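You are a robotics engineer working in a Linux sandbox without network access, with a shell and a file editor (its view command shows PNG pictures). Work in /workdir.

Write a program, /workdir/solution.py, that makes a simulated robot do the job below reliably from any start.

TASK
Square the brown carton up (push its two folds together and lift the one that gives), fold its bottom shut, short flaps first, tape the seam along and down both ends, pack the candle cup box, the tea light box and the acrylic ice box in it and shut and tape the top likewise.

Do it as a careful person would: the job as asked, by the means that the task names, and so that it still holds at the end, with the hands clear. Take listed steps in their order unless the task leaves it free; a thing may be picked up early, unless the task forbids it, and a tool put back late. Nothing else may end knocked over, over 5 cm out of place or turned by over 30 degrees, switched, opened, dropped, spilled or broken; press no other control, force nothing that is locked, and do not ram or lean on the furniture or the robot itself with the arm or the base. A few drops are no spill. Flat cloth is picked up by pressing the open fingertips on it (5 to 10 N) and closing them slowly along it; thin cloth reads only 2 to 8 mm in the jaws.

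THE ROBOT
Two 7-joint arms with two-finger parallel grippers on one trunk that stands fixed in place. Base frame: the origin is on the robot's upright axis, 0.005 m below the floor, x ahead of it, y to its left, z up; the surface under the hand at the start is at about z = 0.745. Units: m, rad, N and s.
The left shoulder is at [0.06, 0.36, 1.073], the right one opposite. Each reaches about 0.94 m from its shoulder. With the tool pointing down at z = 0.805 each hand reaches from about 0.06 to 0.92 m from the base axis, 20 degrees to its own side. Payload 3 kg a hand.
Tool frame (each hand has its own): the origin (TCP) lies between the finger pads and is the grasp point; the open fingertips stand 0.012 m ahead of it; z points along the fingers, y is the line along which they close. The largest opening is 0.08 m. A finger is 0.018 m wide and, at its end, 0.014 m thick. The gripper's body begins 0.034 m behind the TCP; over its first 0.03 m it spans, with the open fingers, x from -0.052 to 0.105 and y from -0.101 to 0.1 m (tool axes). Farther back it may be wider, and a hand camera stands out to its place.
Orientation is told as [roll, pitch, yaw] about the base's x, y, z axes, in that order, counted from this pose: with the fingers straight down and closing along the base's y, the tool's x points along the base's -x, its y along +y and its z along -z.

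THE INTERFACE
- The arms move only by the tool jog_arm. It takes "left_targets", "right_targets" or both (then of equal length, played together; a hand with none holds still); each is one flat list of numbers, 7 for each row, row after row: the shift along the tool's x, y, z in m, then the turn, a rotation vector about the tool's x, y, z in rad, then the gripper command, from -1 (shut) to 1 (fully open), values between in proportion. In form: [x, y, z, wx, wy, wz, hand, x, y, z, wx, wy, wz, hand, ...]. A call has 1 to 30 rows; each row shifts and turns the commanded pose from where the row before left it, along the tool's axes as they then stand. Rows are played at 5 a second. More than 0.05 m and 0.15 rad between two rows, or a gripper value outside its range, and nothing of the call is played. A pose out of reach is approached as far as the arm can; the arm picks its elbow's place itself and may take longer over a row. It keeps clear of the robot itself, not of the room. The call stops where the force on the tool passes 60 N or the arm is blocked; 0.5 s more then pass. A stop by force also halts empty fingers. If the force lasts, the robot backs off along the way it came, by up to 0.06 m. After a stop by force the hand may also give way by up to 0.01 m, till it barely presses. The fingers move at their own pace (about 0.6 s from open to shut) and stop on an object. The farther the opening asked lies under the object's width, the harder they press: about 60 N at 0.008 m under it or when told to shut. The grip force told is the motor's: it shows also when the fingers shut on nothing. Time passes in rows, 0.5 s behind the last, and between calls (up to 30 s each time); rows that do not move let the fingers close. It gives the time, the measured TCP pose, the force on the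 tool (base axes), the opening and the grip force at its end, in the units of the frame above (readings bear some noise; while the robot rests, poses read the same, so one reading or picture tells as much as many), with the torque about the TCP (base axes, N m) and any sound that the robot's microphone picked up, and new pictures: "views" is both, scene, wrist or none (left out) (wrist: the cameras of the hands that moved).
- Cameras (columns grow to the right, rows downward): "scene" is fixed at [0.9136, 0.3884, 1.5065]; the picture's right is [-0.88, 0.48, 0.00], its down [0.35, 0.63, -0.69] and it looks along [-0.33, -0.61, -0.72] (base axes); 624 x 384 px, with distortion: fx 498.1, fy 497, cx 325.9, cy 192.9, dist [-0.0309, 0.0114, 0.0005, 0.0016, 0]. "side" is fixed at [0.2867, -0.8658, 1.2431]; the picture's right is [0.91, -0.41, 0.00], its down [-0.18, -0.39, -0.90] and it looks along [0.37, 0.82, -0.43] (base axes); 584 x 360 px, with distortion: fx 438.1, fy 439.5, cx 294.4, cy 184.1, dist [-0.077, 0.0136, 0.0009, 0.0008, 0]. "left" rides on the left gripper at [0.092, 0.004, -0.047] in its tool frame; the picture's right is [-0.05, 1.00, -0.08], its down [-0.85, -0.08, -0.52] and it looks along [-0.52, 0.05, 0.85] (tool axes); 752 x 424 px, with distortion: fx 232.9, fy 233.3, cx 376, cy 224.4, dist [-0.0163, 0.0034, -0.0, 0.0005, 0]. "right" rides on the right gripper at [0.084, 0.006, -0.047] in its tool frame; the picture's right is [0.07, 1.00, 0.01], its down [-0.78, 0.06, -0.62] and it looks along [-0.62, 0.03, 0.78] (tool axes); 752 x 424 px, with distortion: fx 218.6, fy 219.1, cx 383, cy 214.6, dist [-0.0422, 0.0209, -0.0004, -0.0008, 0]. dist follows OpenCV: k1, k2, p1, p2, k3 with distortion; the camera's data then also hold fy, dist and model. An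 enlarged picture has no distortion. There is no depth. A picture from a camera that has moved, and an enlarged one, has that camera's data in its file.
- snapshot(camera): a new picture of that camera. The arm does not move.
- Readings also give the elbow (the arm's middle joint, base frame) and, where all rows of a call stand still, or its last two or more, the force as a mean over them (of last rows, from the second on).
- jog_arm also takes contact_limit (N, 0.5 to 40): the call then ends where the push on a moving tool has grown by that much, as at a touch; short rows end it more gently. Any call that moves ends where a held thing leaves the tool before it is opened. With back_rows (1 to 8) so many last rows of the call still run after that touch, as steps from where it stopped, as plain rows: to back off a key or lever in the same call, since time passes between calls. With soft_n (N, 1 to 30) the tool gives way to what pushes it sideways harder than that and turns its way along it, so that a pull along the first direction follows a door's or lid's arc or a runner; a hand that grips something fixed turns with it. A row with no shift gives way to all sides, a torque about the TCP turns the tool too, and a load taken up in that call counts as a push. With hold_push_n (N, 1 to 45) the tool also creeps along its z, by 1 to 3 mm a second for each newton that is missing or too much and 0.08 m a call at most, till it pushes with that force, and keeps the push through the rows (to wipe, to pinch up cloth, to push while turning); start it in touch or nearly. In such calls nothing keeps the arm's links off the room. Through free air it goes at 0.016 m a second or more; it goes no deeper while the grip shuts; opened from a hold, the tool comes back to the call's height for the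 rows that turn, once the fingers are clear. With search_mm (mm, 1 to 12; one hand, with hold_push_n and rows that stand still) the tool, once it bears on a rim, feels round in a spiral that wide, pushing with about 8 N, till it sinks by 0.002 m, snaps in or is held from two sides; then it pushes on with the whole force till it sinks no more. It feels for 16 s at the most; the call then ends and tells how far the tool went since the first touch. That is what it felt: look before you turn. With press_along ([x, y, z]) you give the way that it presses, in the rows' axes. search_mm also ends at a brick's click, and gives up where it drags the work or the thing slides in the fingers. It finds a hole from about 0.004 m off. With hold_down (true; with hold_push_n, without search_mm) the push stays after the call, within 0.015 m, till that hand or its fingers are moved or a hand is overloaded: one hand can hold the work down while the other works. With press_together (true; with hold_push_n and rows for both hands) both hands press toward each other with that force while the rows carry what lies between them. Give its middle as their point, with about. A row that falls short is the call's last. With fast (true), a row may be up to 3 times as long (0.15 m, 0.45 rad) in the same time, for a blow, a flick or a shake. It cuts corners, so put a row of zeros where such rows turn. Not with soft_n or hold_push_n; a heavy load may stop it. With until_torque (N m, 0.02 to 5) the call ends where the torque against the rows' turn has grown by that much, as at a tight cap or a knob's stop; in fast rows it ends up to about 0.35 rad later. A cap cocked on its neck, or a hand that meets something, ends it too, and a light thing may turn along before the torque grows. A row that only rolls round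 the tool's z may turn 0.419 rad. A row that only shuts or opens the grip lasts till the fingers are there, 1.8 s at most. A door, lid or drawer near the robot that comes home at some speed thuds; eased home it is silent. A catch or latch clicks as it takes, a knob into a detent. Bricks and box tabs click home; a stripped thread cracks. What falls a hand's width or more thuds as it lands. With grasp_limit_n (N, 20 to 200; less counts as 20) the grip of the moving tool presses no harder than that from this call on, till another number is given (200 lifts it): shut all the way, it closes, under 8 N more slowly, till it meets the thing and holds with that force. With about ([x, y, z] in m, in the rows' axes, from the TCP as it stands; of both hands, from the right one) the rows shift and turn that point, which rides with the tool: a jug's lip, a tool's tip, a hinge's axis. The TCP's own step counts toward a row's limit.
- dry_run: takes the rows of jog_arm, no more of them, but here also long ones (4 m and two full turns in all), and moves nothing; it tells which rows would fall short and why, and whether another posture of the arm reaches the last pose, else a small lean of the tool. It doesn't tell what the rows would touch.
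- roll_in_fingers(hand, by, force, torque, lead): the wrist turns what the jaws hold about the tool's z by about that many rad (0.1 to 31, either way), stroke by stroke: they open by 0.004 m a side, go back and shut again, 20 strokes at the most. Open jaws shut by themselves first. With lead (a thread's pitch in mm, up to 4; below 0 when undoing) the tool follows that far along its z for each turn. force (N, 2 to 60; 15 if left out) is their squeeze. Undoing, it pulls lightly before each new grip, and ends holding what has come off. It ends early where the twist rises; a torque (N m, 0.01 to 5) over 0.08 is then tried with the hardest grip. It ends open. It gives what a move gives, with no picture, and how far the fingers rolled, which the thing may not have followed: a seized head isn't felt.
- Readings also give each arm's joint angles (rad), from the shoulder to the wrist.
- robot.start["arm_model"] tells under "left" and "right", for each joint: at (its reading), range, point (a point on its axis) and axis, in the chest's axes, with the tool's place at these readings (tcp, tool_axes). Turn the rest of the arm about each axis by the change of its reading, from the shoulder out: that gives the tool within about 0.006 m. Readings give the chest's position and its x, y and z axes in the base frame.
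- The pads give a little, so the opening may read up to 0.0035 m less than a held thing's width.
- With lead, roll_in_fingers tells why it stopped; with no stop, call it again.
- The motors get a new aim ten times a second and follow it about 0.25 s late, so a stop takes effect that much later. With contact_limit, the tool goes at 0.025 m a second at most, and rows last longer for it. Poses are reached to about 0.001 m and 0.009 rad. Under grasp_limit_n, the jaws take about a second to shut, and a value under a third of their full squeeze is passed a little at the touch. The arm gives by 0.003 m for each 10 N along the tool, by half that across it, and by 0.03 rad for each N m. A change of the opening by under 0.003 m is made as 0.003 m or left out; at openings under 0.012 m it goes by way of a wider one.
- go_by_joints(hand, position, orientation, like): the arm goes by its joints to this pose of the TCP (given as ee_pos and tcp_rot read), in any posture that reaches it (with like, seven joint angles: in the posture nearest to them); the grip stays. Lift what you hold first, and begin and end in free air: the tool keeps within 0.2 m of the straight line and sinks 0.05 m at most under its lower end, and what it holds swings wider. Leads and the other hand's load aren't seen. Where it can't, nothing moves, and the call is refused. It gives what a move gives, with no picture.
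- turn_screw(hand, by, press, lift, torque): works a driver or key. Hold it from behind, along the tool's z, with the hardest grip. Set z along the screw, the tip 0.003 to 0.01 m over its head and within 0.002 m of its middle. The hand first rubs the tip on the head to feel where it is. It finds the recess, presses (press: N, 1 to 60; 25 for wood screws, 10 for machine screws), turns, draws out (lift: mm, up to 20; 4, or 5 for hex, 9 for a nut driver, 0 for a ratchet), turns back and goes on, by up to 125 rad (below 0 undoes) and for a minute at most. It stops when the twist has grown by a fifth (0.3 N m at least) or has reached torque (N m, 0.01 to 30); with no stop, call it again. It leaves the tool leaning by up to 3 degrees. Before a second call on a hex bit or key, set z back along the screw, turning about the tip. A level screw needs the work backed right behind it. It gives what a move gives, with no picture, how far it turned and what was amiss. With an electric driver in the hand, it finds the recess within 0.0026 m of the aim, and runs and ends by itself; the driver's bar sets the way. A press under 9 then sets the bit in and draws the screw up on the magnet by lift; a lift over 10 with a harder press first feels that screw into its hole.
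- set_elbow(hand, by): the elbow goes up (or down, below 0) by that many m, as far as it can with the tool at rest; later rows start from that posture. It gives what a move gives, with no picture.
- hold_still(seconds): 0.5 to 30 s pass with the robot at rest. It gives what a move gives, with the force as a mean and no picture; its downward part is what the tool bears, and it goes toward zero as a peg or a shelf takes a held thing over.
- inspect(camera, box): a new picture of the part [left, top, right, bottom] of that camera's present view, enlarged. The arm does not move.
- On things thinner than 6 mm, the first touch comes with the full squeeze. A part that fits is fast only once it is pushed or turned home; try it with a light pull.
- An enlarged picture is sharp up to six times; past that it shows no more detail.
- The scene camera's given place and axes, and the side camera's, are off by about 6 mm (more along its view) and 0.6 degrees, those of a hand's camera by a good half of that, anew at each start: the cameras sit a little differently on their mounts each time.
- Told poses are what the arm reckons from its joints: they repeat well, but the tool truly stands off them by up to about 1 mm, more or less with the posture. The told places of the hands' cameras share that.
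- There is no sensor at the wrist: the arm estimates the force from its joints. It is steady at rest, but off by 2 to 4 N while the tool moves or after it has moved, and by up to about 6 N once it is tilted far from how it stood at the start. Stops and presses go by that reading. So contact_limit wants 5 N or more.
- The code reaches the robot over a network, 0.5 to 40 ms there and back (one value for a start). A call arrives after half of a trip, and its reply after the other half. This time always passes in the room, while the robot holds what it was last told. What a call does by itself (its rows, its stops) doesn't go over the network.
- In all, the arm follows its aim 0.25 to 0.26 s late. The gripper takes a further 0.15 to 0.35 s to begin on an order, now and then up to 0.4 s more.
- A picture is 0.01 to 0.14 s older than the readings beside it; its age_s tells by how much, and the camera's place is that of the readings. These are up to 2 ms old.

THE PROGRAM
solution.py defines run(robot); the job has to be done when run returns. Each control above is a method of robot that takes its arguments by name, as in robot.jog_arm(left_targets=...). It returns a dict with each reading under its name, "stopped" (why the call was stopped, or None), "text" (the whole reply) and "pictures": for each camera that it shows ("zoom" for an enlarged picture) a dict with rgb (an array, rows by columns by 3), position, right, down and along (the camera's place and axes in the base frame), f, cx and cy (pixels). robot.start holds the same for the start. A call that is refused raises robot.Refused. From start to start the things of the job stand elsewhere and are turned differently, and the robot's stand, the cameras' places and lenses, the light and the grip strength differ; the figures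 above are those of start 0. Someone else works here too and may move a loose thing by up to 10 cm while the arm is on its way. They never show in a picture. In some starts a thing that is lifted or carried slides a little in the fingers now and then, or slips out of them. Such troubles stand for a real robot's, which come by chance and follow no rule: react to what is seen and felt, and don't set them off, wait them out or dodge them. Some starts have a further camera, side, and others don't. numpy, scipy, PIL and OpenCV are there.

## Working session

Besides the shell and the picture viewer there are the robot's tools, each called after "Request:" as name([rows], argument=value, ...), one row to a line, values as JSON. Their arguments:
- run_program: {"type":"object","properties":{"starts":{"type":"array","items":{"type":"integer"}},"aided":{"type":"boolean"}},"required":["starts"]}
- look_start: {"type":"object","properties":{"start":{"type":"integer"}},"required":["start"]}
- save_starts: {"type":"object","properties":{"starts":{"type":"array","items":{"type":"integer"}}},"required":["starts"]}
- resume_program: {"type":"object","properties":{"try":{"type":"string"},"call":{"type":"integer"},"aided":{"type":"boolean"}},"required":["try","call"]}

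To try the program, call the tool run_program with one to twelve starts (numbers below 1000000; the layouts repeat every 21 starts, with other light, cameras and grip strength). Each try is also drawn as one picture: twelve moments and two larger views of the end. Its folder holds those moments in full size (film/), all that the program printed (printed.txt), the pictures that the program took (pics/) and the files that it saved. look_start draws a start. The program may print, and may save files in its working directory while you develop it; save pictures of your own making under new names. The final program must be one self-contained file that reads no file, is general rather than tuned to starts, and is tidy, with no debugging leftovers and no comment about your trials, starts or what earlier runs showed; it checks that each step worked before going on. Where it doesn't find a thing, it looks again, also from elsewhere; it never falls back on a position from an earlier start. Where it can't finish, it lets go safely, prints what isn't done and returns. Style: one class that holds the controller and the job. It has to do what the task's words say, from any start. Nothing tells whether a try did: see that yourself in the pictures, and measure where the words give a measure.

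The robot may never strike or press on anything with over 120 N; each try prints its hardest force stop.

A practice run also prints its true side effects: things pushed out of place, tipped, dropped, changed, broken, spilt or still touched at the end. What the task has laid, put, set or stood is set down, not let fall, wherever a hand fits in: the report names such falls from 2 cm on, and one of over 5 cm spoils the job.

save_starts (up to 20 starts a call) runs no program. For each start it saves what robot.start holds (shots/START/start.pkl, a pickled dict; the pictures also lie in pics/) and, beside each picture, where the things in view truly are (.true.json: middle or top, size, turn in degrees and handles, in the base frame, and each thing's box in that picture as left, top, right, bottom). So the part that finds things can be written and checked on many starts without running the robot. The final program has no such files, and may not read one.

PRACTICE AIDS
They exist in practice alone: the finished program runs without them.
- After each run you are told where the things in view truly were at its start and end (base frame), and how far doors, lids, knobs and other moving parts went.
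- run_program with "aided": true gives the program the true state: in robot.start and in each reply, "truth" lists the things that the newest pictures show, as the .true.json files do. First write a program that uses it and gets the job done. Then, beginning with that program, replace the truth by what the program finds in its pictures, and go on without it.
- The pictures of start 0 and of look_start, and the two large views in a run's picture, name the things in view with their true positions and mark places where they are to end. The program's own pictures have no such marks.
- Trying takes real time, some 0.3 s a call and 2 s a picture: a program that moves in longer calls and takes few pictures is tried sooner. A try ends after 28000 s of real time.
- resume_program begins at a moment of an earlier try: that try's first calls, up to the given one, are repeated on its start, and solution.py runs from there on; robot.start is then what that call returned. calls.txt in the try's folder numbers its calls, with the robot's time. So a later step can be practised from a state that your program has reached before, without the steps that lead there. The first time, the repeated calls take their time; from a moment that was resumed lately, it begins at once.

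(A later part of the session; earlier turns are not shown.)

```bash
cd /workdir && cat src/e_handle.py
```

```text
    # ------------------------------------------------------------------ handling things

    def tow(self, hand, pose, item, steps):
        require(self.move({hand: pose}, speed=0.05, contact_limit=8) or length(self.pose(hand)[0] - pose[0]) < 0.004,
                "the fingers met something beside the " + item.name)
        if pose[2] == OPEN:
            self.set_jaws(hand, *[0.068 / -pose[1][2, 2] - 0.002] * 2)
        else:
            self.close_on(hand, item)
        self.log("towing", self.gap(hand), self.reading[hand + "_finger_force"], self.pose(hand)[0] - pose[0])
        self.follow({hand: [carried(self.pose(hand), item, step) for step in steps]}, speed=0.07, spin=0.4)
        self.settle([hand], pose[2])

    def drag(self, hand, pose, item, steps):
        self.move({hand: raised(pose, 0.006)}, speed=0.08)
        require(not self.move({hand: raised(pose, -0.012)}, speed=0.012, contact_limit=6),
                "the fingers do not meet the " + item.name)
        push = {"carton": 13, "tape gun": 11}.get(item.name, 8)
        self.follow({hand: [carried(self.aim[hand], item, step) for step in steps[:1] * 5 + steps]},
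                    speed=0.07, spin=0.4, hold_push_n=push, press_along=(-UP @ pose[1]).tolist())
        self.aim[hand] = self.pose(hand)

    def passable(self, hand, poses, blocks):
        return min(room(hand, pose, blocks) for pose in poses) > (-0.04 if self.carton.lying else -0.01)

    def way_to_slide(self, steps, blocks):
        """The means, the hand and its pose that bring a thing along most easily, and the steps that they reach.
        On the carton the fingertips are to trail: pushed ahead, they dig in and chatter."""
        item, options = steps[0], []
        for draw, ways, bias in ((self.tow, tows(item), 0), (self.drag, presses(item), 12)):
            for hand, pose in ways:
                poses = [carried(pose, item, step) for step in steps]
                good = [strain(hand, *there[:2]) < 0.993 and self.passable(hand, [there], blocks) for there in poses]
                count = max(2, [*good, False].index(False))
                effort = max(toil(hand, there, blocks) for there in poses[:count])
                effort += 50 * (not good[0]) + 100 * (not self.passable(hand, poses[:count], blocks))
                effort += 150 * max(leading(hand, poses[:count]) - 0.02, 0) * (item.name == "carton")
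                options.append((effort + bias + 5 * pose[1][2, 2] - 2 * count, draw, hand, pose, steps[:count]))
        return min(options, key=first)[1:]

    def slide(self, item, goal):
        """Draws a thing over the table toward a goal, in the fingers or under their pressing tips."""
        blocks = blocks_of(self.others(item))
        draw, hand, pose, steps = self.way_to_slide(between(item, goal), blocks)
        require(self.passable(hand, [carried(pose, item, step) for step in steps], blocks),
                "the %s cannot be got at" % item.name)
        self.make_way(hand)
        self.approach(item, {hand: back_from(pose, 0.05)})
        draw(hand, pose, item, steps)
        self.log("slid", min(room(hand, carried(pose, item, step), blocks) for step in steps))
        self.withdraw([hand], 0.04)
        item.middle, item.yaw = steps[-1].middle, steps[-1].yaw
        self.find(item)

    def take(self, item, goals, pitches=PITCHES):
        """Grips a thing in the way that suits both its place and one of its goals, and lifts it. Returns that goal."""
        blocks = blocks_of(self.others(item))
        options = [(toil(hand, pose, blocks) + toil(hand, carried(pose, item, goal), blocks), hand, pose, goal)
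                   for hand, pose in grips(item, pitches) for goal in goals]
        _, hand, pose, goal = min(options, key=first)
        self.make_way(hand)
        self.settle([hand], OPEN)
        self.approach(item, {hand: raised(pose, 0.05)})
        self.seize(hand, pose, item, item)
        self.shift([hand], UP * 0.06, speed=0.08)
        self.check_load()
        return goal

    def seize(self, hand, pose, item, there):
        """Brings a hand to its pose on a thing, which is there, and grips it."""
        require(self.move({hand: pose}, speed=0.05, contact_limit=8),
                "the fingers met something beside the " + item.name)
        empty = self.close_on(hand, item)
        position, axes = self.pose(hand)
        offset = axes.T @ (there.middle - position) * [1, 0, 1]
        self.load = SimpleNamespace(hand=hand, item=item, offset=offset, axes=pose[1].T @ axes_of(there), empty=empty)

    def close_on(self, hand, item):
        """Grips the gun with full force and a box, whichever face it lies on, with the least. For that the jaws stop
        just short of it and are then asked for its width, which their least step takes them a millimetre past.
        Returns the gap at which they count as empty."""
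        if item is self.gun:
            self.set_jaws(hand, 0, 0)
            require(self.keeps_hold(hand), "the fingers do not meet the tape gun")
            return 0.0
        for box, dent in product(laid(item, item.middle[2] - item.size[2] / 2), (0, 0.001, 0.002)):
            wide = box.size[1] - dent + 0.002
            self.set_jaws(hand, wide + 0.006, wide)
            empty = min(self.gap(hand), wide + 0.0005) - LEAST_STEP
            self.set_jaws(hand, empty + 0.0009)
            self.log("closed", 1000 * (empty - box.size[1]), 1000 * (self.gap(hand) - empty), self.reading[hand + "_finger_force"])
            if self.squeezes(hand, empty):
                vars(item).update(vars(box))
                return (empty + self.gap(hand)) / 2 - 0.00015
        raise RuntimeError("the fingers do not meet the " + item.name)

    def squeezes(self, hand, empty):
        return self.gap(hand) > empty + 0.00015 or self.reading[hand + "_finger_force"] > 1.1

    def load_width(self):
        return HANDLE if self.load.item is self.gun else self.load.item.size[1]

    def has_load(self):
        hand = self.load.hand
        return abs(self.gap(hand) - self.load_width()) < 0.005 and self.squeezes(hand, self.load.empty)

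    def keeps_hold(self, hand):
        """Whether a hand still has the thing or the flap that it has shut on, if any."""
        if self.load and self.load.hand == hand:
            return self.has_load()
        return self.grip[hand] != SHUT or self.gap(hand) > 0.0012

    def check_load(self):
        require(self.has_load(), "the %s is not in the fingers" % self.load.item.name)

    def look_at_load(self, hand, droops=(0,)):
        """Sees with a hand's camera how the held thing sits between the fingers, where it may have drooped by
        such angles."""
        load, views, found = self.load, self.look([hand]), []
        self.check_load()
        position, axes = self.pose(load.hand)
        for droop in droops:
            seen = changed(load.item, middle=position + axes @ load.offset,
                           frame=axes @ load.axes @ turn(X, load.item.roll), yaw=0.0, pitch=droop)
            knobs = [(seen, "middle", seen.frame[:, axis] * 0.004) for axis in (0, 2)] + [(seen, "pitch", 5.0)]
            found.append((fit(views, [seen], knobs, span=40), seen))
        support, seen = max(found, key=first)
        self.log("load", seen, support)
        if support > 0.35:
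            load.offset, load.axes = axes.T @ (seen.middle - position), axes.T @ axes_of(seen)

    def holding(self, goal):
        """The pose of the hand that brings the held thing to a goal."""
        axes = axes_of(goal) @ self.load.axes.T
        return goal.middle - axes @ self.load.offset, axes

    def set_down(self, goal, over=0.02, slack=0.008):
        """Lowers the held thing to a goal, feeling its way from so high over it, and lets it go."""
        hand, item = self.load.hand, self.load.item
        self.travel({hand: raised(self.holding(goal), over + 0.04)})
        self.look_at_load(hand)
        pose = self.holding(goal)
        self.move({hand: raised(pose, over + 0.03)}, {hand: raised(pose, over)}, speed=0.08)
        self.follow({hand: [raised(pose, height) for height in np.linspace(0.006, -0.002, 5)]},
                    speed=0.05, contact_limit=7)
        self.log("lowered", self.pose(hand)[0] - pose[0])
        self.check_load()
        require(self.pose(hand)[0][2] - pose[0][2] < slack, "the %s does not go down" % item.name)
        self.settle([hand], jaws(self.load_width() + 0.009))
        item.middle, item.yaw, self.load = goal.middle, goal.yaw, None
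        self.withdraw([hand], 0.035, speed=0.05)
        self.shift([hand], UP * over)

    def bring(self, item, goal):
        """Lifts a thing to a goal if one grip suits both places, or else slides it toward there."""
        blocks = blocks_of(self.others(item))
        if any(room(hand, carried(pose, item, goal), blocks) > 0.002 for hand, pose in self.free_grips(item)):
            self.set_down(self.take(item, [goal]))
        else:
            self.slide(item, goal)

    def uncover(self, item, pitches):
        """Shifts the squared carton where that leaves room to grip a thing. Returns whether it did."""
        shift = self.uncovering(item, pitches) if self.squared else None
        if shift is not None:
            self.bring_carton(self.carton.middle + shift)
        return shift is not None

    def clear_away(self, item, busy, pitches=PITCHES):
        """Brings a thing out of the busy points' way and to where it can be gripped."""
        if not self.free_grips(item):
            self.uncover(item, PITCHES)
        self.find(item)
        if item.pitch:
            self.tip_gun()
        for _ in range(6):
            if self.free_grips(item, pitches) and clearance(busy, blocks_of([item])) > 0.008:
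                return
            needed = pitches if self.free_grips(item) else PITCHES
            if self.free_grips(item) and (spot := self.free_spot(item, busy, pitches)):
                self.bring(item, spot)
            elif self.uncover(item, needed):
                self.find(item)
            else:
                self.bring(item, self.within_grasp(item, self.others(item), needed))
        raise RuntimeError("the %s stays in the way" % item.name)

    def make_room(self, busy):
        """Clears the boxes from the busy points, first those that are free to grip."""
        boxes = [box for box in self.boxes if clearance(busy, blocks_of([box])) < 0.012]
        while boxes:
            boxes.sort(key=lambda box: not self.free_grips(box))
            self.clear_away(boxes.pop(0), busy)

    def way_of_gun(self, *fixed):
        """The room that it takes to draw the tape gun within reach past these things."""
        gun = self.gun
        if most_room(grips(gun, PITCHES), 0, blocks_of([self.leaflet])) > 0.002:
            return taken_up([dict(grips(gun, PITCHES))], [])
        steps = between(gun, self.within_grasp(gun, fixed))
        _, hand, pose, _ = self.way_to_slide(steps, blocks_of(fixed))
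        return taken_up([{hand: carried(pose, gun, step)} for step in steps], steps)

    def make_room_to_open(self):
        self.plan_work()
        work = self.work
        work.flat, work.room_to_open = self.plan_opening()
        work.gun_way = self.way_of_gun(self.leaflet, changed(work.flat, angle=35.0))
        busy = np.r_[work.room_to_open, taken_up([], between(self.carton, work.flat))]
        self.make_room(busy)
        if clearance(work.place[None] + UP * self.gun.middle[2], blocks_of([self.gun])) < 0.15:
            self.clear_away(self.gun, busy)

    def fetch_gun(self):
        """Draws the tape gun within reach while the carton still lies low under the forearm."""
        if not self.free_grips(self.gun):
            self.make_room(np.r_[self.work.room_to_open, self.way_of_gun(self.leaflet, self.carton)])
            self.clear_away(self.gun, taken_up([dict(raising(self.carton, 0.04))], []))
            self.find(self.carton)
        self.work.gun, self.work.gun_way = self.gun, NOWHERE

    def make_room_to_tape(self):
        self.make_room(np.r_[self.work.room_ahead, taken_up([dict(grips(self.gun, PITCHES))], [])])

    def hang_gun(self, goal):
        """Takes the gun to where it is to hang. That twists the arm, so it is unwound first."""
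        self.home("right", twist=0)
        self.take(self.gun, [self.gun], [0])
        self.travel({"right": self.holding(goal)})

    def tip_gun(self):
        """Tips a gun that stands on its edge onto its side plate."""
        gun, blocks = self.gun, blocks_of(self.others(self.gun))
        _, hand, poses = min(((max(toil(hand, pose, blocks) for pose in poses) + 10 * poses[0][1][2, 2], hand, poses)
                              for hand, poses in tipping(gun, self.table)), key=first)
        require(self.passable(hand, poses, blocks_of([self.leaflet])), "the tape gun cannot be got at")
        self.make_way(hand)
        self.approach(gun, {hand: (*raised(poses[0], 0.05), OPEN)})
        require(self.move({hand: poses[0]}, speed=0.05, contact_limit=8), "the fingers do not get round the roll")
        self.close_on(hand, gun)
        self.follow({hand: [raised(pose, 0.005) for pose in poses]}, speed=0.07, spin=0.4)
        self.let_go([hand], 0.08)
        self.find(gun)
        require(not gun.pitch, "the tape gun stays on its edge")

    def turn_gun_over(self):
        """The left hand takes the hanging gun by the handle's end, gives it half a turn and hands it back."""
        gun, out = self.gun, heading(-110)
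        hanging = changed(gun, middle=np.array([0.55, 0.1, self.table + 0.45]), yaw=0.0, frame=frame(out, -UP))
        end = hanging.middle + UP * 0.102, lean(-out, 0), jaws(0.055)
        beside = end[0] + np.cross(out, UP) * 0.2 + UP * 0.05, lean(np.cross(out, UP), 40), OPEN
        self.hang_gun(hanging)
        self.travel({"left": beside})
        self.look_at_load("left", DROOPS)
        self.move({"right": self.holding(hanging), "left": raised(end, 0.05)}, speed=0.1)
        self.seize("left", end, gun, hanging)
        self.log("handed")
        self.let_go(["right"], 0.055, 0.1)
        self.move({"left": (None, lean(out, 0))})
        gun.middle = gun.middle + axes_of(gun) @ Y * 0.034
        gun.roll = hanging.roll = 180 - gun.roll
        self.seize("right", carried(grips(gun, [0])[0][1], gun, hanging), gun, hanging)
        self.log("handed")
        self.let_go(["left"], 0.055)
        self.move({"left": beside})
        self.home("left")
        self.set_down(changed(gun))

    def ready_gun(self):
        """Brings the gun out of the way and to where it is good to grip, with its roll uppermost."""
        self.clear_away(self.gun, self.work.whole_room, [0])
        if self.gun.roll:
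            self.turn_gun_over()
            self.clear_away(self.gun, self.work.whole_room, [0])
        require(not self.gun.roll, "the tape gun lies upside down")
        self.slipped = None

    def put_gun_back(self):
        gun = self.gun
        if gun is self.slipped:
            self.ready_gun()
        for distance in (0.02, 0.03, 0.034, 0.037, 0.04):
            self.find(gun)
            home = changed(self.gun_home, yaw=gun.yaw + wrap(self.gun_home.yaw - gun.yaw))
            if near(gun, home, distance, 500 * distance):
                return
            self.bring(gun, home)
        raise RuntimeError("the tape gun is not in its place")
```

```bash
cd /workdir && cat src/j_job.py
```

```text
    # ------------------------------------------------------------------ the job

    def come_clear(self):
        """Lets go, sets down what is held and brings the hands clear."""
        self.aim, self.holding_down = {hand: self.pose(hand) for hand in HANDS}, False
        load = self.load
        if load and not self.has_load():
            self.load, self.slipped = None, load.item
            load.item.middle = np.r_[self.aim[load.hand][0][:2], load.item.middle[2]]
        free = [hand for hand in HANDS if not self.load or hand != load.hand]
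        self.settle(free, OPEN)
        with suppress(RuntimeError):
            self.withdraw(free, 0.03)
        self.home(*free)
        if self.load:
            if self.twist(load.hand) > 1:
                self.home(load.hand)
            self.set_down(changed(load.item), over=0.05, slack=0.06)
            self.home(load.hand)

    def recover(self):
        for _ in range(3):
            with suppress(RuntimeError, self.robot.Refused):
                return self.come_clear()
        raise RuntimeError("the hands do not come clear")

    def insist(self, step, *arguments):
        """Takes a step; where that fails, lets go, looks again and takes it anew."""
        for attempt in range(1, ATTEMPTS + 1):
            try:
                if self.work and attempt > 1:
                    self.find(self.carton) if self.carton.lying else self.find_carton()
                    if self.squared and step != self.pack:
                        self.restore_carton()
                return step(*arguments)
            except (RuntimeError, self.robot.Refused) as trouble:
                print("Trouble:", trouble)
                self.log("trouble")
                self.recover()
                if attempt == ATTEMPTS:
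                    raise

    def parts(self):
        long_flaps = [(self.trap_short_flaps,), (self.swivel, True), (self.fold_last_flap,)]
        return [
            ("finding the things and making room", [(self.survey,), (self.make_room_to_open,)]),
            ("squaring the carton up", [(self.open_up,), (self.fetch_gun,), (self.stand_up,), (self.shear,)]),
            ("folding the bottom shut", [(self.fold_short_flaps, 130), *long_flaps]),
            ("taping the bottom", [(self.make_room_to_tape,), (self.tape,), (self.ready_gun,)]),
            ("turning the carton over",
             [(self.turn_over,), (self.splay, True), (self.swivel, False), (self.splay, False)]),
            *(("packing the " + name, [(self.pack, name)]) for name in PACKING),
            ("folding the top shut", [(self.restore_carton,), (self.fold_short_flaps, 105), *long_flaps]),
            ("taping the top", [(self.tape,)]),
            ("putting the tape gun back", [(self.put_gun_back,), (self.home, *HANDS)]),
        ]

    def run(self):
        parts = self.parts()
        try:
            while parts:
                for step in parts[0][1]:
                    self.insist(*step)
                parts.pop(0)
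            print("The carton is packed, shut and taped.")
        except (RuntimeError, self.robot.Refused) as trouble:
            print("Stopped (%s). Not done: %s, and all that follows it." % (trouble, parts[0][0]))
```

```bash
cd /workdir && cat src/c_look.py
```

```text
    # ------------------------------------------------------------------ looking

    def look(self, hands=HANDS):
        self.settle(hands, views="wrist")
        return [view_of(self.reading["pictures"][hand], self.mounts[hand]) for hand in hands]

    def look_round(self, offset):
        views = []
        for x, y, z, inward, tilt in SURVEY:
            self.move({hand: (offset + [x, y * SIDE[hand], z], lean(-heading(-inward * SIDE[hand]), tilt), OPEN)
                       for hand in HANDS})
            views += self.look()
        self.home(*HANDS)
        return views

    def spot(self, views, item, within, yaws, height=0.0):
        """A thing as the views bear it out best, and the share of its edges that show. A box may lie on either face,
        on the table or on the flat carton; a carton that is not yet squared may stand at any angle; a gun that has
        fallen may rest on any side and point any way."""
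        trials = laid(item, self.table) if item.name in BOXES else [changed(item)]
        if item.name in BOXES and not height and self.carton.lying:
            trials += laid(item, self.table + 3 * BOARD)
        if item.name == "carton" and item.angle != FLAT and not self.squared:
            trials += [changed(item, angle=float(angle)) for angle in range(3, 85 if item.lying else 115, 13)]
        if item is self.gun is self.slipped:
            trials += [changed(item, roll=roll, pitch=pitch, middle=np.r_[item.middle[:2], self.table + over])
                       for roll, pitch, over in GUN_RESTS if roll != item.roll]
            yaws = np.r_[yaws, yaws + 180]
        beside = [other for other in (self.carton, self.leaflet) if other and self.squared and item.name in BOXES]
        found = [(locate(views, trial, within, yaws, height=height, beside=beside), trial) for trial in trials]
        return max(found, key=lambda entry: entry[0] + 0.04 * (entry is found[0]))[::-1]

    def make_out(self, views):
        """Finds the things of the job anywhere ahead. Returns the names of those that do not show."""
        middle, self.table = np.array([0.65, -0.05, 0.0]), TABLE
        found = [self.spot(views, thing(name, middle), 0.55, np.arange(0, 180, 6), 0.012) for name in BOXES]
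        self.table = np.median([box.middle[2] - box.size[2] / 2 for box, _ in found])
        flat = thing("carton", middle + UP * (self.table + BOARD),
                     lying=True, angle=FLAT, folds=np.zeros(4), lower_fold=0)
        found += [self.spot(views, item, 0.6, np.arange(-180, 180, 3))
                  for item in (thing("tape gun", middle + UP * (self.table + 0.029)), flat)]
        *self.boxes, self.gun, self.carton = map(first, found)
        return [item.name for item, support in found if support < 0.27]

    def survey(self):
        """Finds the things, the table's height and edges, and how the hands' cameras truly sit."""
        for offset in (Y * -0.06, X * 0.03 - Y * 0.15):
            views = self.look_round(offset)
            missing = self.make_out(views)
            if not missing:
                break
        require(not missing, "not to be seen: " + ", ".join(missing))
        things = [*self.boxes, self.gun, self.carton]
        rise = self.touch_table(things) - self.table
        self.table += rise
        for item in things:
            item.middle[2] = self.table + item.size[2] / 2 if item.name in BOXES else item.middle[2] + rise
        errors = [(mount, "error", step) for mount in self.mounts.values()
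                  for step in np.diag([0.003] * 3 + [0.006] * 3)]
        fit(views, things, errors + [knob for item in things for knob in knobs_of(item)])
        self.leaflet = thing("leaflet", [0.8, -0.05, self.table])
        if locate(views, self.leaflet, 0.5, np.arange(-180, 20, 2), tries=10) < 0.45:
            self.leaflet = None
        self.table_edges = table_edges(views, self.table,
                                       np.array([item.middle for item in [*things, self.leaflet] if item]))
        if self.leaflet:
            self.table_edges.append(short_of_wall(self.leaflet, self.table_edges))
        self.gun_home = changed(self.gun)

    def touch_table(self, things):
        """Feels for the table's height at a bare spot among the things. A touch is true if the hand sinks no more."""
        blocks = blocks_of(things)
        spots = np.random.default_rng(0).dirichlet([0.5] * len(things), 800) @ [item.middle for item in things]
        spots[:, 2] = self.table + 0.012
        ways = [(hand, (0 * X, lean(heading(yaw), 0), jaws(0.014))) for hand in HANDS for yaw in range(90, 271, 30)]
        spot = spots[np.argmin(risk(clearance(spots[:, None], blocks) - 0.03, most_room(ways, spots, blocks))
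                               + 0.1 * spots @ X)]
        hand, (_, *rest) = max(ways, key=lambda way: most_room([way], spot, blocks))
        self.travel({hand: (spot + UP * 0.025, *rest)})
        while self.pose(hand)[0][2] < self.aim[hand][0][2] + 0.002:
            require(not self.move({hand: (spot - UP * 0.02,)}, speed=0.012, contact_limit=6),
                    "the table is not where it seems")
            self.shift([hand], UP * -0.0035, speed=0.012)
        height = self.pose(hand)[0][2] - 0.0123
        self.home(hand)
        return height

    def vantage(self, hand, item, swing, distance):
        """A pose from which a hand's camera sees a thing, past the carton if that stands before it."""
        out, options = heading(bearing(shoulder(hand) - item.middle) - swing * SIDE[hand]), []
        screens = [] if item is self.carton else shape(self.carton)[0]
        for away in np.linspace(-0.04, 0.26, 6):
            position, axes = np.r_[(item.middle + out * away)[:2], self.table + 0.33], lean(out, 150 * away - 15)
            beyond = max(strain(hand, position, axes) - 0.97, 0.3 - position[0], 0)
            seen = in_sight(outline(item), position + axes @ CAMERA, screens).mean()
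            options.append((1000 * beyond - seen + 2 * abs(away - distance), (position, axes, OPEN)))
        return min(options, key=first)[1]

    def look_from(self, goals):
        """Travels to poses, by way of home where an empty arm has twisted, and looks with those hands."""
        self.home(*(hand for hand in goals if self.twist(hand) > 0.8 and not self.load))
        self.travel(goals)
        return self.look(list(goals))

    def find(self, item):
        """Looks where a thing is now, from other places too if need be. Returns the views that show it.
        The carton has the table's colour, so it takes both cameras to tell its edges from the table's.
        A box that does not show is taken to lie nearer the carton, where the flaps hide it."""
        hands, looks = nearer_hands(item), [(15, 0.2, 0.22), (45, 0.2, 0.3)]
        if item is not self.carton:
            hands, looks = hands[:1], [*looks, (15, -0.04, 0.3)]
            self.make_way(*hands)
        for swing, distance, within in looks:
            views = self.look_from({hand: self.vantage(hand, item, swing, distance) for hand in hands})
            seen, support = self.spot(views, item, within, item.yaw + np.arange(-90, 90, 3))
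            self.log("found", seen, support)
            if support > (0.35 if item is self.carton else 0.5) - 0.08 * near(seen, item, 0.03, 10):
                vars(item).update(vars(seen))
                return views
        if item.name in BOXES:
            item.middle = item.middle + (self.carton.middle - item.middle) * [0.2, 0.2, 0]
        raise RuntimeError("the %s is not to be seen" % item.name)

    def approach(self, item, goals):
        """Travels to poses close by a thing, and makes sure that it has not been moved meanwhile."""
        views, there, elsewhere = self.look_from(goals), changed(item), changed(item)
        support = fit(views, [there], knobs_of(there))
        gain = locate(views, elsewhere, 0.12, item.yaw + np.arange(-30, 31, 3)) - support
        seen = elsewhere if gain > 0.12 else there
        self.log("approach", item, there, elsewhere, gain, support)
        require(near(seen, item, 0.008 if support > 0.33 else 0.02, 6), "the %s has been moved" % item.name)

    def find_carton(self):
        """Looks at the standing carton, and at how far each of its upper flaps is folded. Returns the views."""
        views = self.find(self.carton)
        for index in (1, 3, 0, 2):
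            self.carton.folds[index] = seen_fold(views, self.carton, index)
        fit(views, [self.carton], knobs_of(self.carton))
        self.log("carton", views)
        return views
```

```bash
cd /workdir && cat src/b_motion.py
```

```text
class CartonJob:
    """Drives the two arms through the whole job."""

    def __init__(self, robot):
        self.robot = robot
        self.reading = robot.start
        self.aim = {hand: self.pose(hand) for hand in HANDS}
        self.grip = {hand: OPEN for hand in HANDS}
        self.wound = {hand: 0.0 for hand in HANDS}
        self.mounts = {hand: SimpleNamespace(error=np.zeros(6)) for hand in HANDS}
        self.table, self.table_edges = TABLE, []
        self.carton = self.gun = self.leaflet = None
        self.boxes = []
        self.work = self.gun_home = self.load = self.slipped = self.roller = None
        self.holding_down = self.squared = self.strip_cut = False

    # ------------------------------------------------------------------ moving

    def pose(self, hand):
        axes = Rotation.from_euler("xyz", self.reading[hand + "_tcp_rot"]).as_matrix() @ DOWN
        return np.array(self.reading[hand + "_ee_pos"]), axes

    def force(self, hand):
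        return np.array(self.reading[hand + "_ft_force"])

    def gap(self, hand):
        return self.reading[hand + "_finger_gap"]

    def heard(self):
        return " ".join(re.findall("heard: (.*)", self.reading["text"]))

    def twist(self, hand):
        return abs(self.reading[hand + "_joint angles"][2])

    def by_leaflet(self, hand, pose):
        return clearance(arm_points(hand, *pose), blocks_of([self.leaflet])) < 0.025

    def rows(self, goals, speed, spin):
        """Divides the ways through the goals, (position, axes, grip) for each hand, into rows."""
        now = {hand: (*self.aim[hand], self.grip[hand]) for hand in goals}
        rows = {hand: [] for hand in goals}
        for stage in zip(*goals.values()):
            legs, count = {}, 1
            for hand, goal in zip(goals, stage):
                start = now[hand]
                goal = tuple(goal) + (None,) * (3 - len(goal))
                end = now[hand] = tuple(a if b is None else b for a, b in zip(start, goal))
                first = swing_and_roll(hand, *start[:2], self.wound[hand])
                last = swing_and_roll(hand, *end[:2], first[3])
                self.wound[hand] = last[3]
                angle = np.linalg.norm((last - first)[:3]) + abs(last[3] - first[3])
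                pace = min(speed, 0.06) if self.by_leaflet(hand, start) or self.by_leaflet(hand, end) else speed
                count = max(count, int(np.ceil(max(length(end[0] - start[0]) / pace, angle / spin) / 0.2)))
                legs[hand] = start[0], end[0], first, last, end[2]
            for hand, (here, there, first, last, grip) in legs.items():
                for share in np.arange(1, count + 1) / count:
                    angles = first + (last - first) * share
                    axes = Rotation.from_rotvec(angles[:3]) * Rotation.from_rotvec(UP * angles[3])
                    rows[hand].append((here + (there - here) * share, axes.as_matrix() @ DOWN, grip))
        return rows

    def targets(self, hand, rows):
        position, axes = self.aim[hand]
        numbers = []
        for there, to_axes, grip in rows:
            numbers += [*axes.T @ (there - position), *Rotation.from_matrix(axes.T @ to_axes).as_rotvec(), grip]
            position, axes = there, to_axes
        return [float(number) for number in numbers]

    def follow(self, goals, speed=0.22, spin=0.7, **options):
        """Moves the hands through their goals. Returns False where a touch ended the move. It goes on after a row that
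        fell a little short, after an alarm about a thing that is still held, and once after a jolt at the force
        limit."""
        rows, jolted = self.rows(goals, speed, spin), False
        for _ in range(MOST_CALLS):
            targets = {hand + "_targets": self.targets(hand, rows[hand][:30]) for hand in rows}
            self.reading = self.robot.jog_arm(**targets, **options)
            stopped, short = self.reading["stopped"] or "", re.search(r"out of reach.*?row (\d+)", self.reading["text"])
            alarm = re.search(r"row (\d+) \((left|right) hand.*left the tool", stopped)
            jolt = not jolted and re.search(r"row (\d+).*its limit at 6[01] N", stopped)
            played = int((alarm or jolt or short or (0, 30))[1])
            wanted = {hand: rows[hand][:played][-1] for hand in rows}
            rows = {hand: [wanted[hand]] * bool(stopped) + rows[hand][played:] for hand in rows}
            for hand, row in wanted.items():
                self.aim[hand], self.grip[hand] = self.pose(hand) if stopped or short else row[:2], row[2]
            if alarm:
                require(self.keeps_hold(alarm[2]), stopped)
            elif stopped and not jolt:
                require("contact_limit" in options, stopped)
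                return False
            require(not short or all(alike(row, self.aim[hand]) for hand, row in wanted.items()),
                    "a pose was out of reach")
            if not all(rows.values()):
                return True
            if stopped or short:
                rows, jolted = self.rows(rows, 1.1 * speed if stopped else 0.245, 0.72), jolted or jolt
        raise RuntimeError("a move does not come to its end")

    def move(self, *stages, **options):
        """Moves the hands together through stages, each a goal for every hand."""
        return self.follow({hand: [stage[hand] for stage in stages] for hand in stages[0]}, **options)

    def shift(self, hands, by, **options):
        return self.move({hand: (self.aim[hand][0] + by,) for hand in hands}, **options)

    def withdraw(self, hands, distance, speed=0.1):
        self.move({hand: back_from(self.aim[hand], distance) for hand in hands}, speed=speed)

    def settle(self, hands=HANDS, grip=None, **options):
        """Lets the hands rest, so that their forces read true, and sets their fingers."""
        self.follow({hand: [(None, None, grip)] * 3 for hand in hands}, **options)

    def set_jaws(self, hand, *openings):
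        self.follow({hand: [(None, None, jaws(opening)) for opening in openings for _ in range(4)]})

    def let_go(self, hands, opening=0.04, distance=0.06):
        self.settle(hands, jaws(opening))
        self.withdraw(hands, distance)

    def wait(self, seconds):
        self.reading = self.robot.hold_still(seconds=seconds)

    def above(self, hand, position, axes, height):
        """A place at least so high over the table, as nearly above a pose as the arm reaches."""
        position = np.r_[position[:2], max(position[2], self.table + height)]
        while np.linalg.norm(wrist(hand, position, axes)) > 0.97 * ARM:
            position = position + unit((shoulder(hand) - position) * [1, 1, 0]) * 0.005
        return position

    def high_way(self, hand, goal):
        return [(self.above(hand, *self.aim[hand], 0.32),), (self.above(hand, *goal[:2], 0.32), *goal[1:])]

    def low_way(self, hand, goal):
        """A load is carried no higher than it takes to pass the low things anywhere, the leaflet and the carton."""
        load, blocks, lifts = self.load, blocks_of([self.leaflet, self.carton]), np.arange(0, 0.4, 0.01)
        held = (outline(load.item) - load.item.middle) @ axes_of(load.item) @ load.axes.T + load.offset
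        poses, heights = [self.aim[hand], *(row[:2] for row in self.rows({hand: [goal]}, 0.2, 0.6)[hand])], []
        for position, axes in poses:
            points = np.r_[arm_points(hand, position, axes), position + held @ axes.T] + lifts[:, None, None] * UP
            spare = np.minimum(clearance(points, blocks), np.min(points @ UP, axis=1) - self.table - 0.05)
            heights.append(position[2] - self.table + lifts[np.argmax(spare > 0.04)])
        return [(self.above(hand, *pose, min(max(heights[:step + 4]), max(heights[max(step - 3, 0):]))), pose[1])
                for step, pose in enumerate(poses)]

    def travel(self, goals):
        """Goes up, over and down to goals in free air. What the hands then lack is made up in the next move."""
        way_to = self.low_way if self.load and self.load.hand in goals else self.high_way
        ways = {hand: [*way_to(hand, goal), goal, goal] for hand, goal in goals.items()}
        there = all(length(goal[0] - self.aim[hand][0]) < 0.005 for hand, goal in goals.items())
        self.follow({hand: way[-2 * there:] for hand, way in ways.items()})
        self.aim.update({hand: self.pose(hand) for hand in goals})

    def home(self, *hands, twist=0.6):
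        """Brings hands aside, and unwinds an arm whose shoulder has twisted by more than so much."""
        goals = {hand: (np.array([0.45, 0.56 * SIDE[hand] - 0.04, self.table + 0.33]), DOWN) for hand in hands}
        try:
            if not all(alike(self.aim[hand], goals[hand]) for hand in hands):
                self.travel(goals)
        except RuntimeError as trouble:
            require(all(self.aim[hand][0][2] > self.table + 0.25 and self.keeps_hold(hand) for hand in hands), trouble)
        for hand, goal in goals.items():
            if self.twist(hand) > twist or not alike(self.aim[hand], goal):
                with suppress(self.robot.Refused):
                    self.reading = self.robot.go_by_joints(hand=hand, position=goal[0].tolist(),
                                                           orientation=[0, 0, 0], like=REST)
                self.aim[hand] = self.pose(hand)

    def make_way(self, hand):
        if not self.holding_down:
            self.home(OTHER[hand])
```

```bash
cd /workdir && cut -c1-150 runs/139_start188/calls.txt | sed -n '500,560p'; ls runs/139_start188/pics | tail -40; ls runs/139_start188
```

```text
500 1349.5 s jog_arm
501 1351.9 s go_by_joints
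502 1354.4 s jog_arm
503 1360.2 s jog_arm
504 1361.3 s jog_arm
505 1362.5 s jog_arm
506 1364.4 s jog_arm
507 1365.9 s jog_arm
508 1367.2 s jog_arm
509 1368.0 s jog_arm
510 1372.3 s jog_arm
511 1373.5 s jog_arm
512 1377.4 s jog_arm
513 1382.7 s jog_arm
514 1383.9 s jog_arm
515 1390.4 s jog_arm
516 1391.6 s jog_arm
517 1395.3 s jog_arm
518 1396.5 s jog_arm
519 1400.3 s jog_arm
520 1401.4 s jog_arm
521 1403.3 s jog_arm
522 1404.2 s jog_arm
523 1407.7 s jog_arm
524 1410.9 s jog_arm
525 1412.0 s jog_arm
526 1416.7 s jog_arm
527 1419.4 s jog_arm
528 1420.5 s jog_arm
529 1424.3 s jog_arm
530 1425.5 s jog_arm
531 1427.3 s jog_arm
532 1428.2 s jog_arm
533 1431.9 s jog_arm
534 1435.1 s jog_arm
535 1436.2 s jog_arm
536 1440.8 s jog_arm
537 1443.5 s jog_arm
538 1444.6 s jog_arm
539 1448.5 s jog_arm
540 1449.6 s jog_arm
541 1451.4 s jog_arm
542 1452.4 s jog_arm
543 1455.9 s jog_arm
544 1457.2 s go_by_joints
545 1460.3 s jog_arm
546 1461.4 s jog_arm
547 1465.9 s jog_arm
548 1468.7 s jog_arm
549 1469.8 s jog_arm
550 1473.6 s jog_arm
551 1474.7 s jog_arm
552 1476.6 s jog_arm
553 1477.7 s jog_arm
554 1481.2 s jog_arm
555 1484.3 s jog_arm
556 1485.5 s jog_arm
557 1490.0 s jog_arm
558 1492.8 s jog_arm
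559 1493.9 s jog_arm
560 1497.8 s jog_arm
623_left.json
623_left.png
623_right.json
623_right.png
626_right.json
626_right.png
628_right.json
628_right.png
633_left.json
633_left.png
633_right.json
633_right.png
637_right.json
637_right.png
639_right.json
639_right.png
645_left.json
645_left.png
645_right.json
645_right.png
648_right.json
648_right.png
650_right.json
650_right.png
655_left.json
655_left.png
655_right.json
655_right.png
658_right.json
658_right.png
660_right.json
660_right.png
665_left.json
665_left.png
665_right.json
665_right.png
668_right.json
668_right.png
671_right.json
671_right.png
calls.txt
film
film.png
pics
printed.txt
solution.py
```

```bash
cd /workdir && ls runs/139_start188/pics/*.png | tail -48 | xargs -n1 basename | tr '\n' ' '; P=/workdir/runs/139_start188/pics; python3 mont.py 2 750 $P/626_right.png $P/628_right.png $P/668_right.png $P/671_right.png; cat mont.py | head -20
```

```text
494_right.png 497_right.png 503_right.png 509_left.png 511_left.png 559_right.png 566_left.png 566_right.png 570_right.png 572_right.png 574_right.png 576_right.png 581_left.png 581_right.png 584_right.png 586_right.png 591_left.png 591_right.png 594_right.png 596_right.png 603_left.png 603_right.png 606_right.png 608_right.png 613_left.png 613_right.png 616_right.png 618_right.png 623_left.png 623_right.png 626_right.png 628_right.png 633_left.png 633_right.png 637_right.png 639_right.png 645_left.png 645_right.png 648_right.png 650_right.png 655_left.png 655_right.png 658_right.png 660_right.png 665_left.png 665_right.png 668_right.png 671_right.png import sys,cv2,numpy as np,os
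# usage: mont.py cols width files...
cols=int(sys.argv[1]); W=int(sys.argv[2]); fs=sys.argv[3:]
ims=[cv2.imread(f) for f in fs]
ims=[cv2.resize(i,(W,int(i.shape[0]*W/i.shape[1])),interpolation=cv2.INTER_AREA if i.shape[1]>W else cv2.INTER_CUBIC) for i in ims]
for i,f in zip(ims,fs): cv2.putText(i,os.path.basename(f)[:-4],(4,14),0,0.5,(0,0,255),1,cv2.LINE_AA)
rows=[]
for k in range(0,len(ims),cols):
    r=ims[k:k+cols]; H=max(i.shape[0] for i in r)
    r=[np.pad(i,((0,H-i.shape[0]),(0,0),(0,0))) for i in r]
    r=np.hstack(r); rows.append(np.pad(r,((0,0),(0,W*cols-r.shape[1]),(0,0))))
cv2.imwrite('/workdir/tmp/a.png',np.vstack(rows))
```

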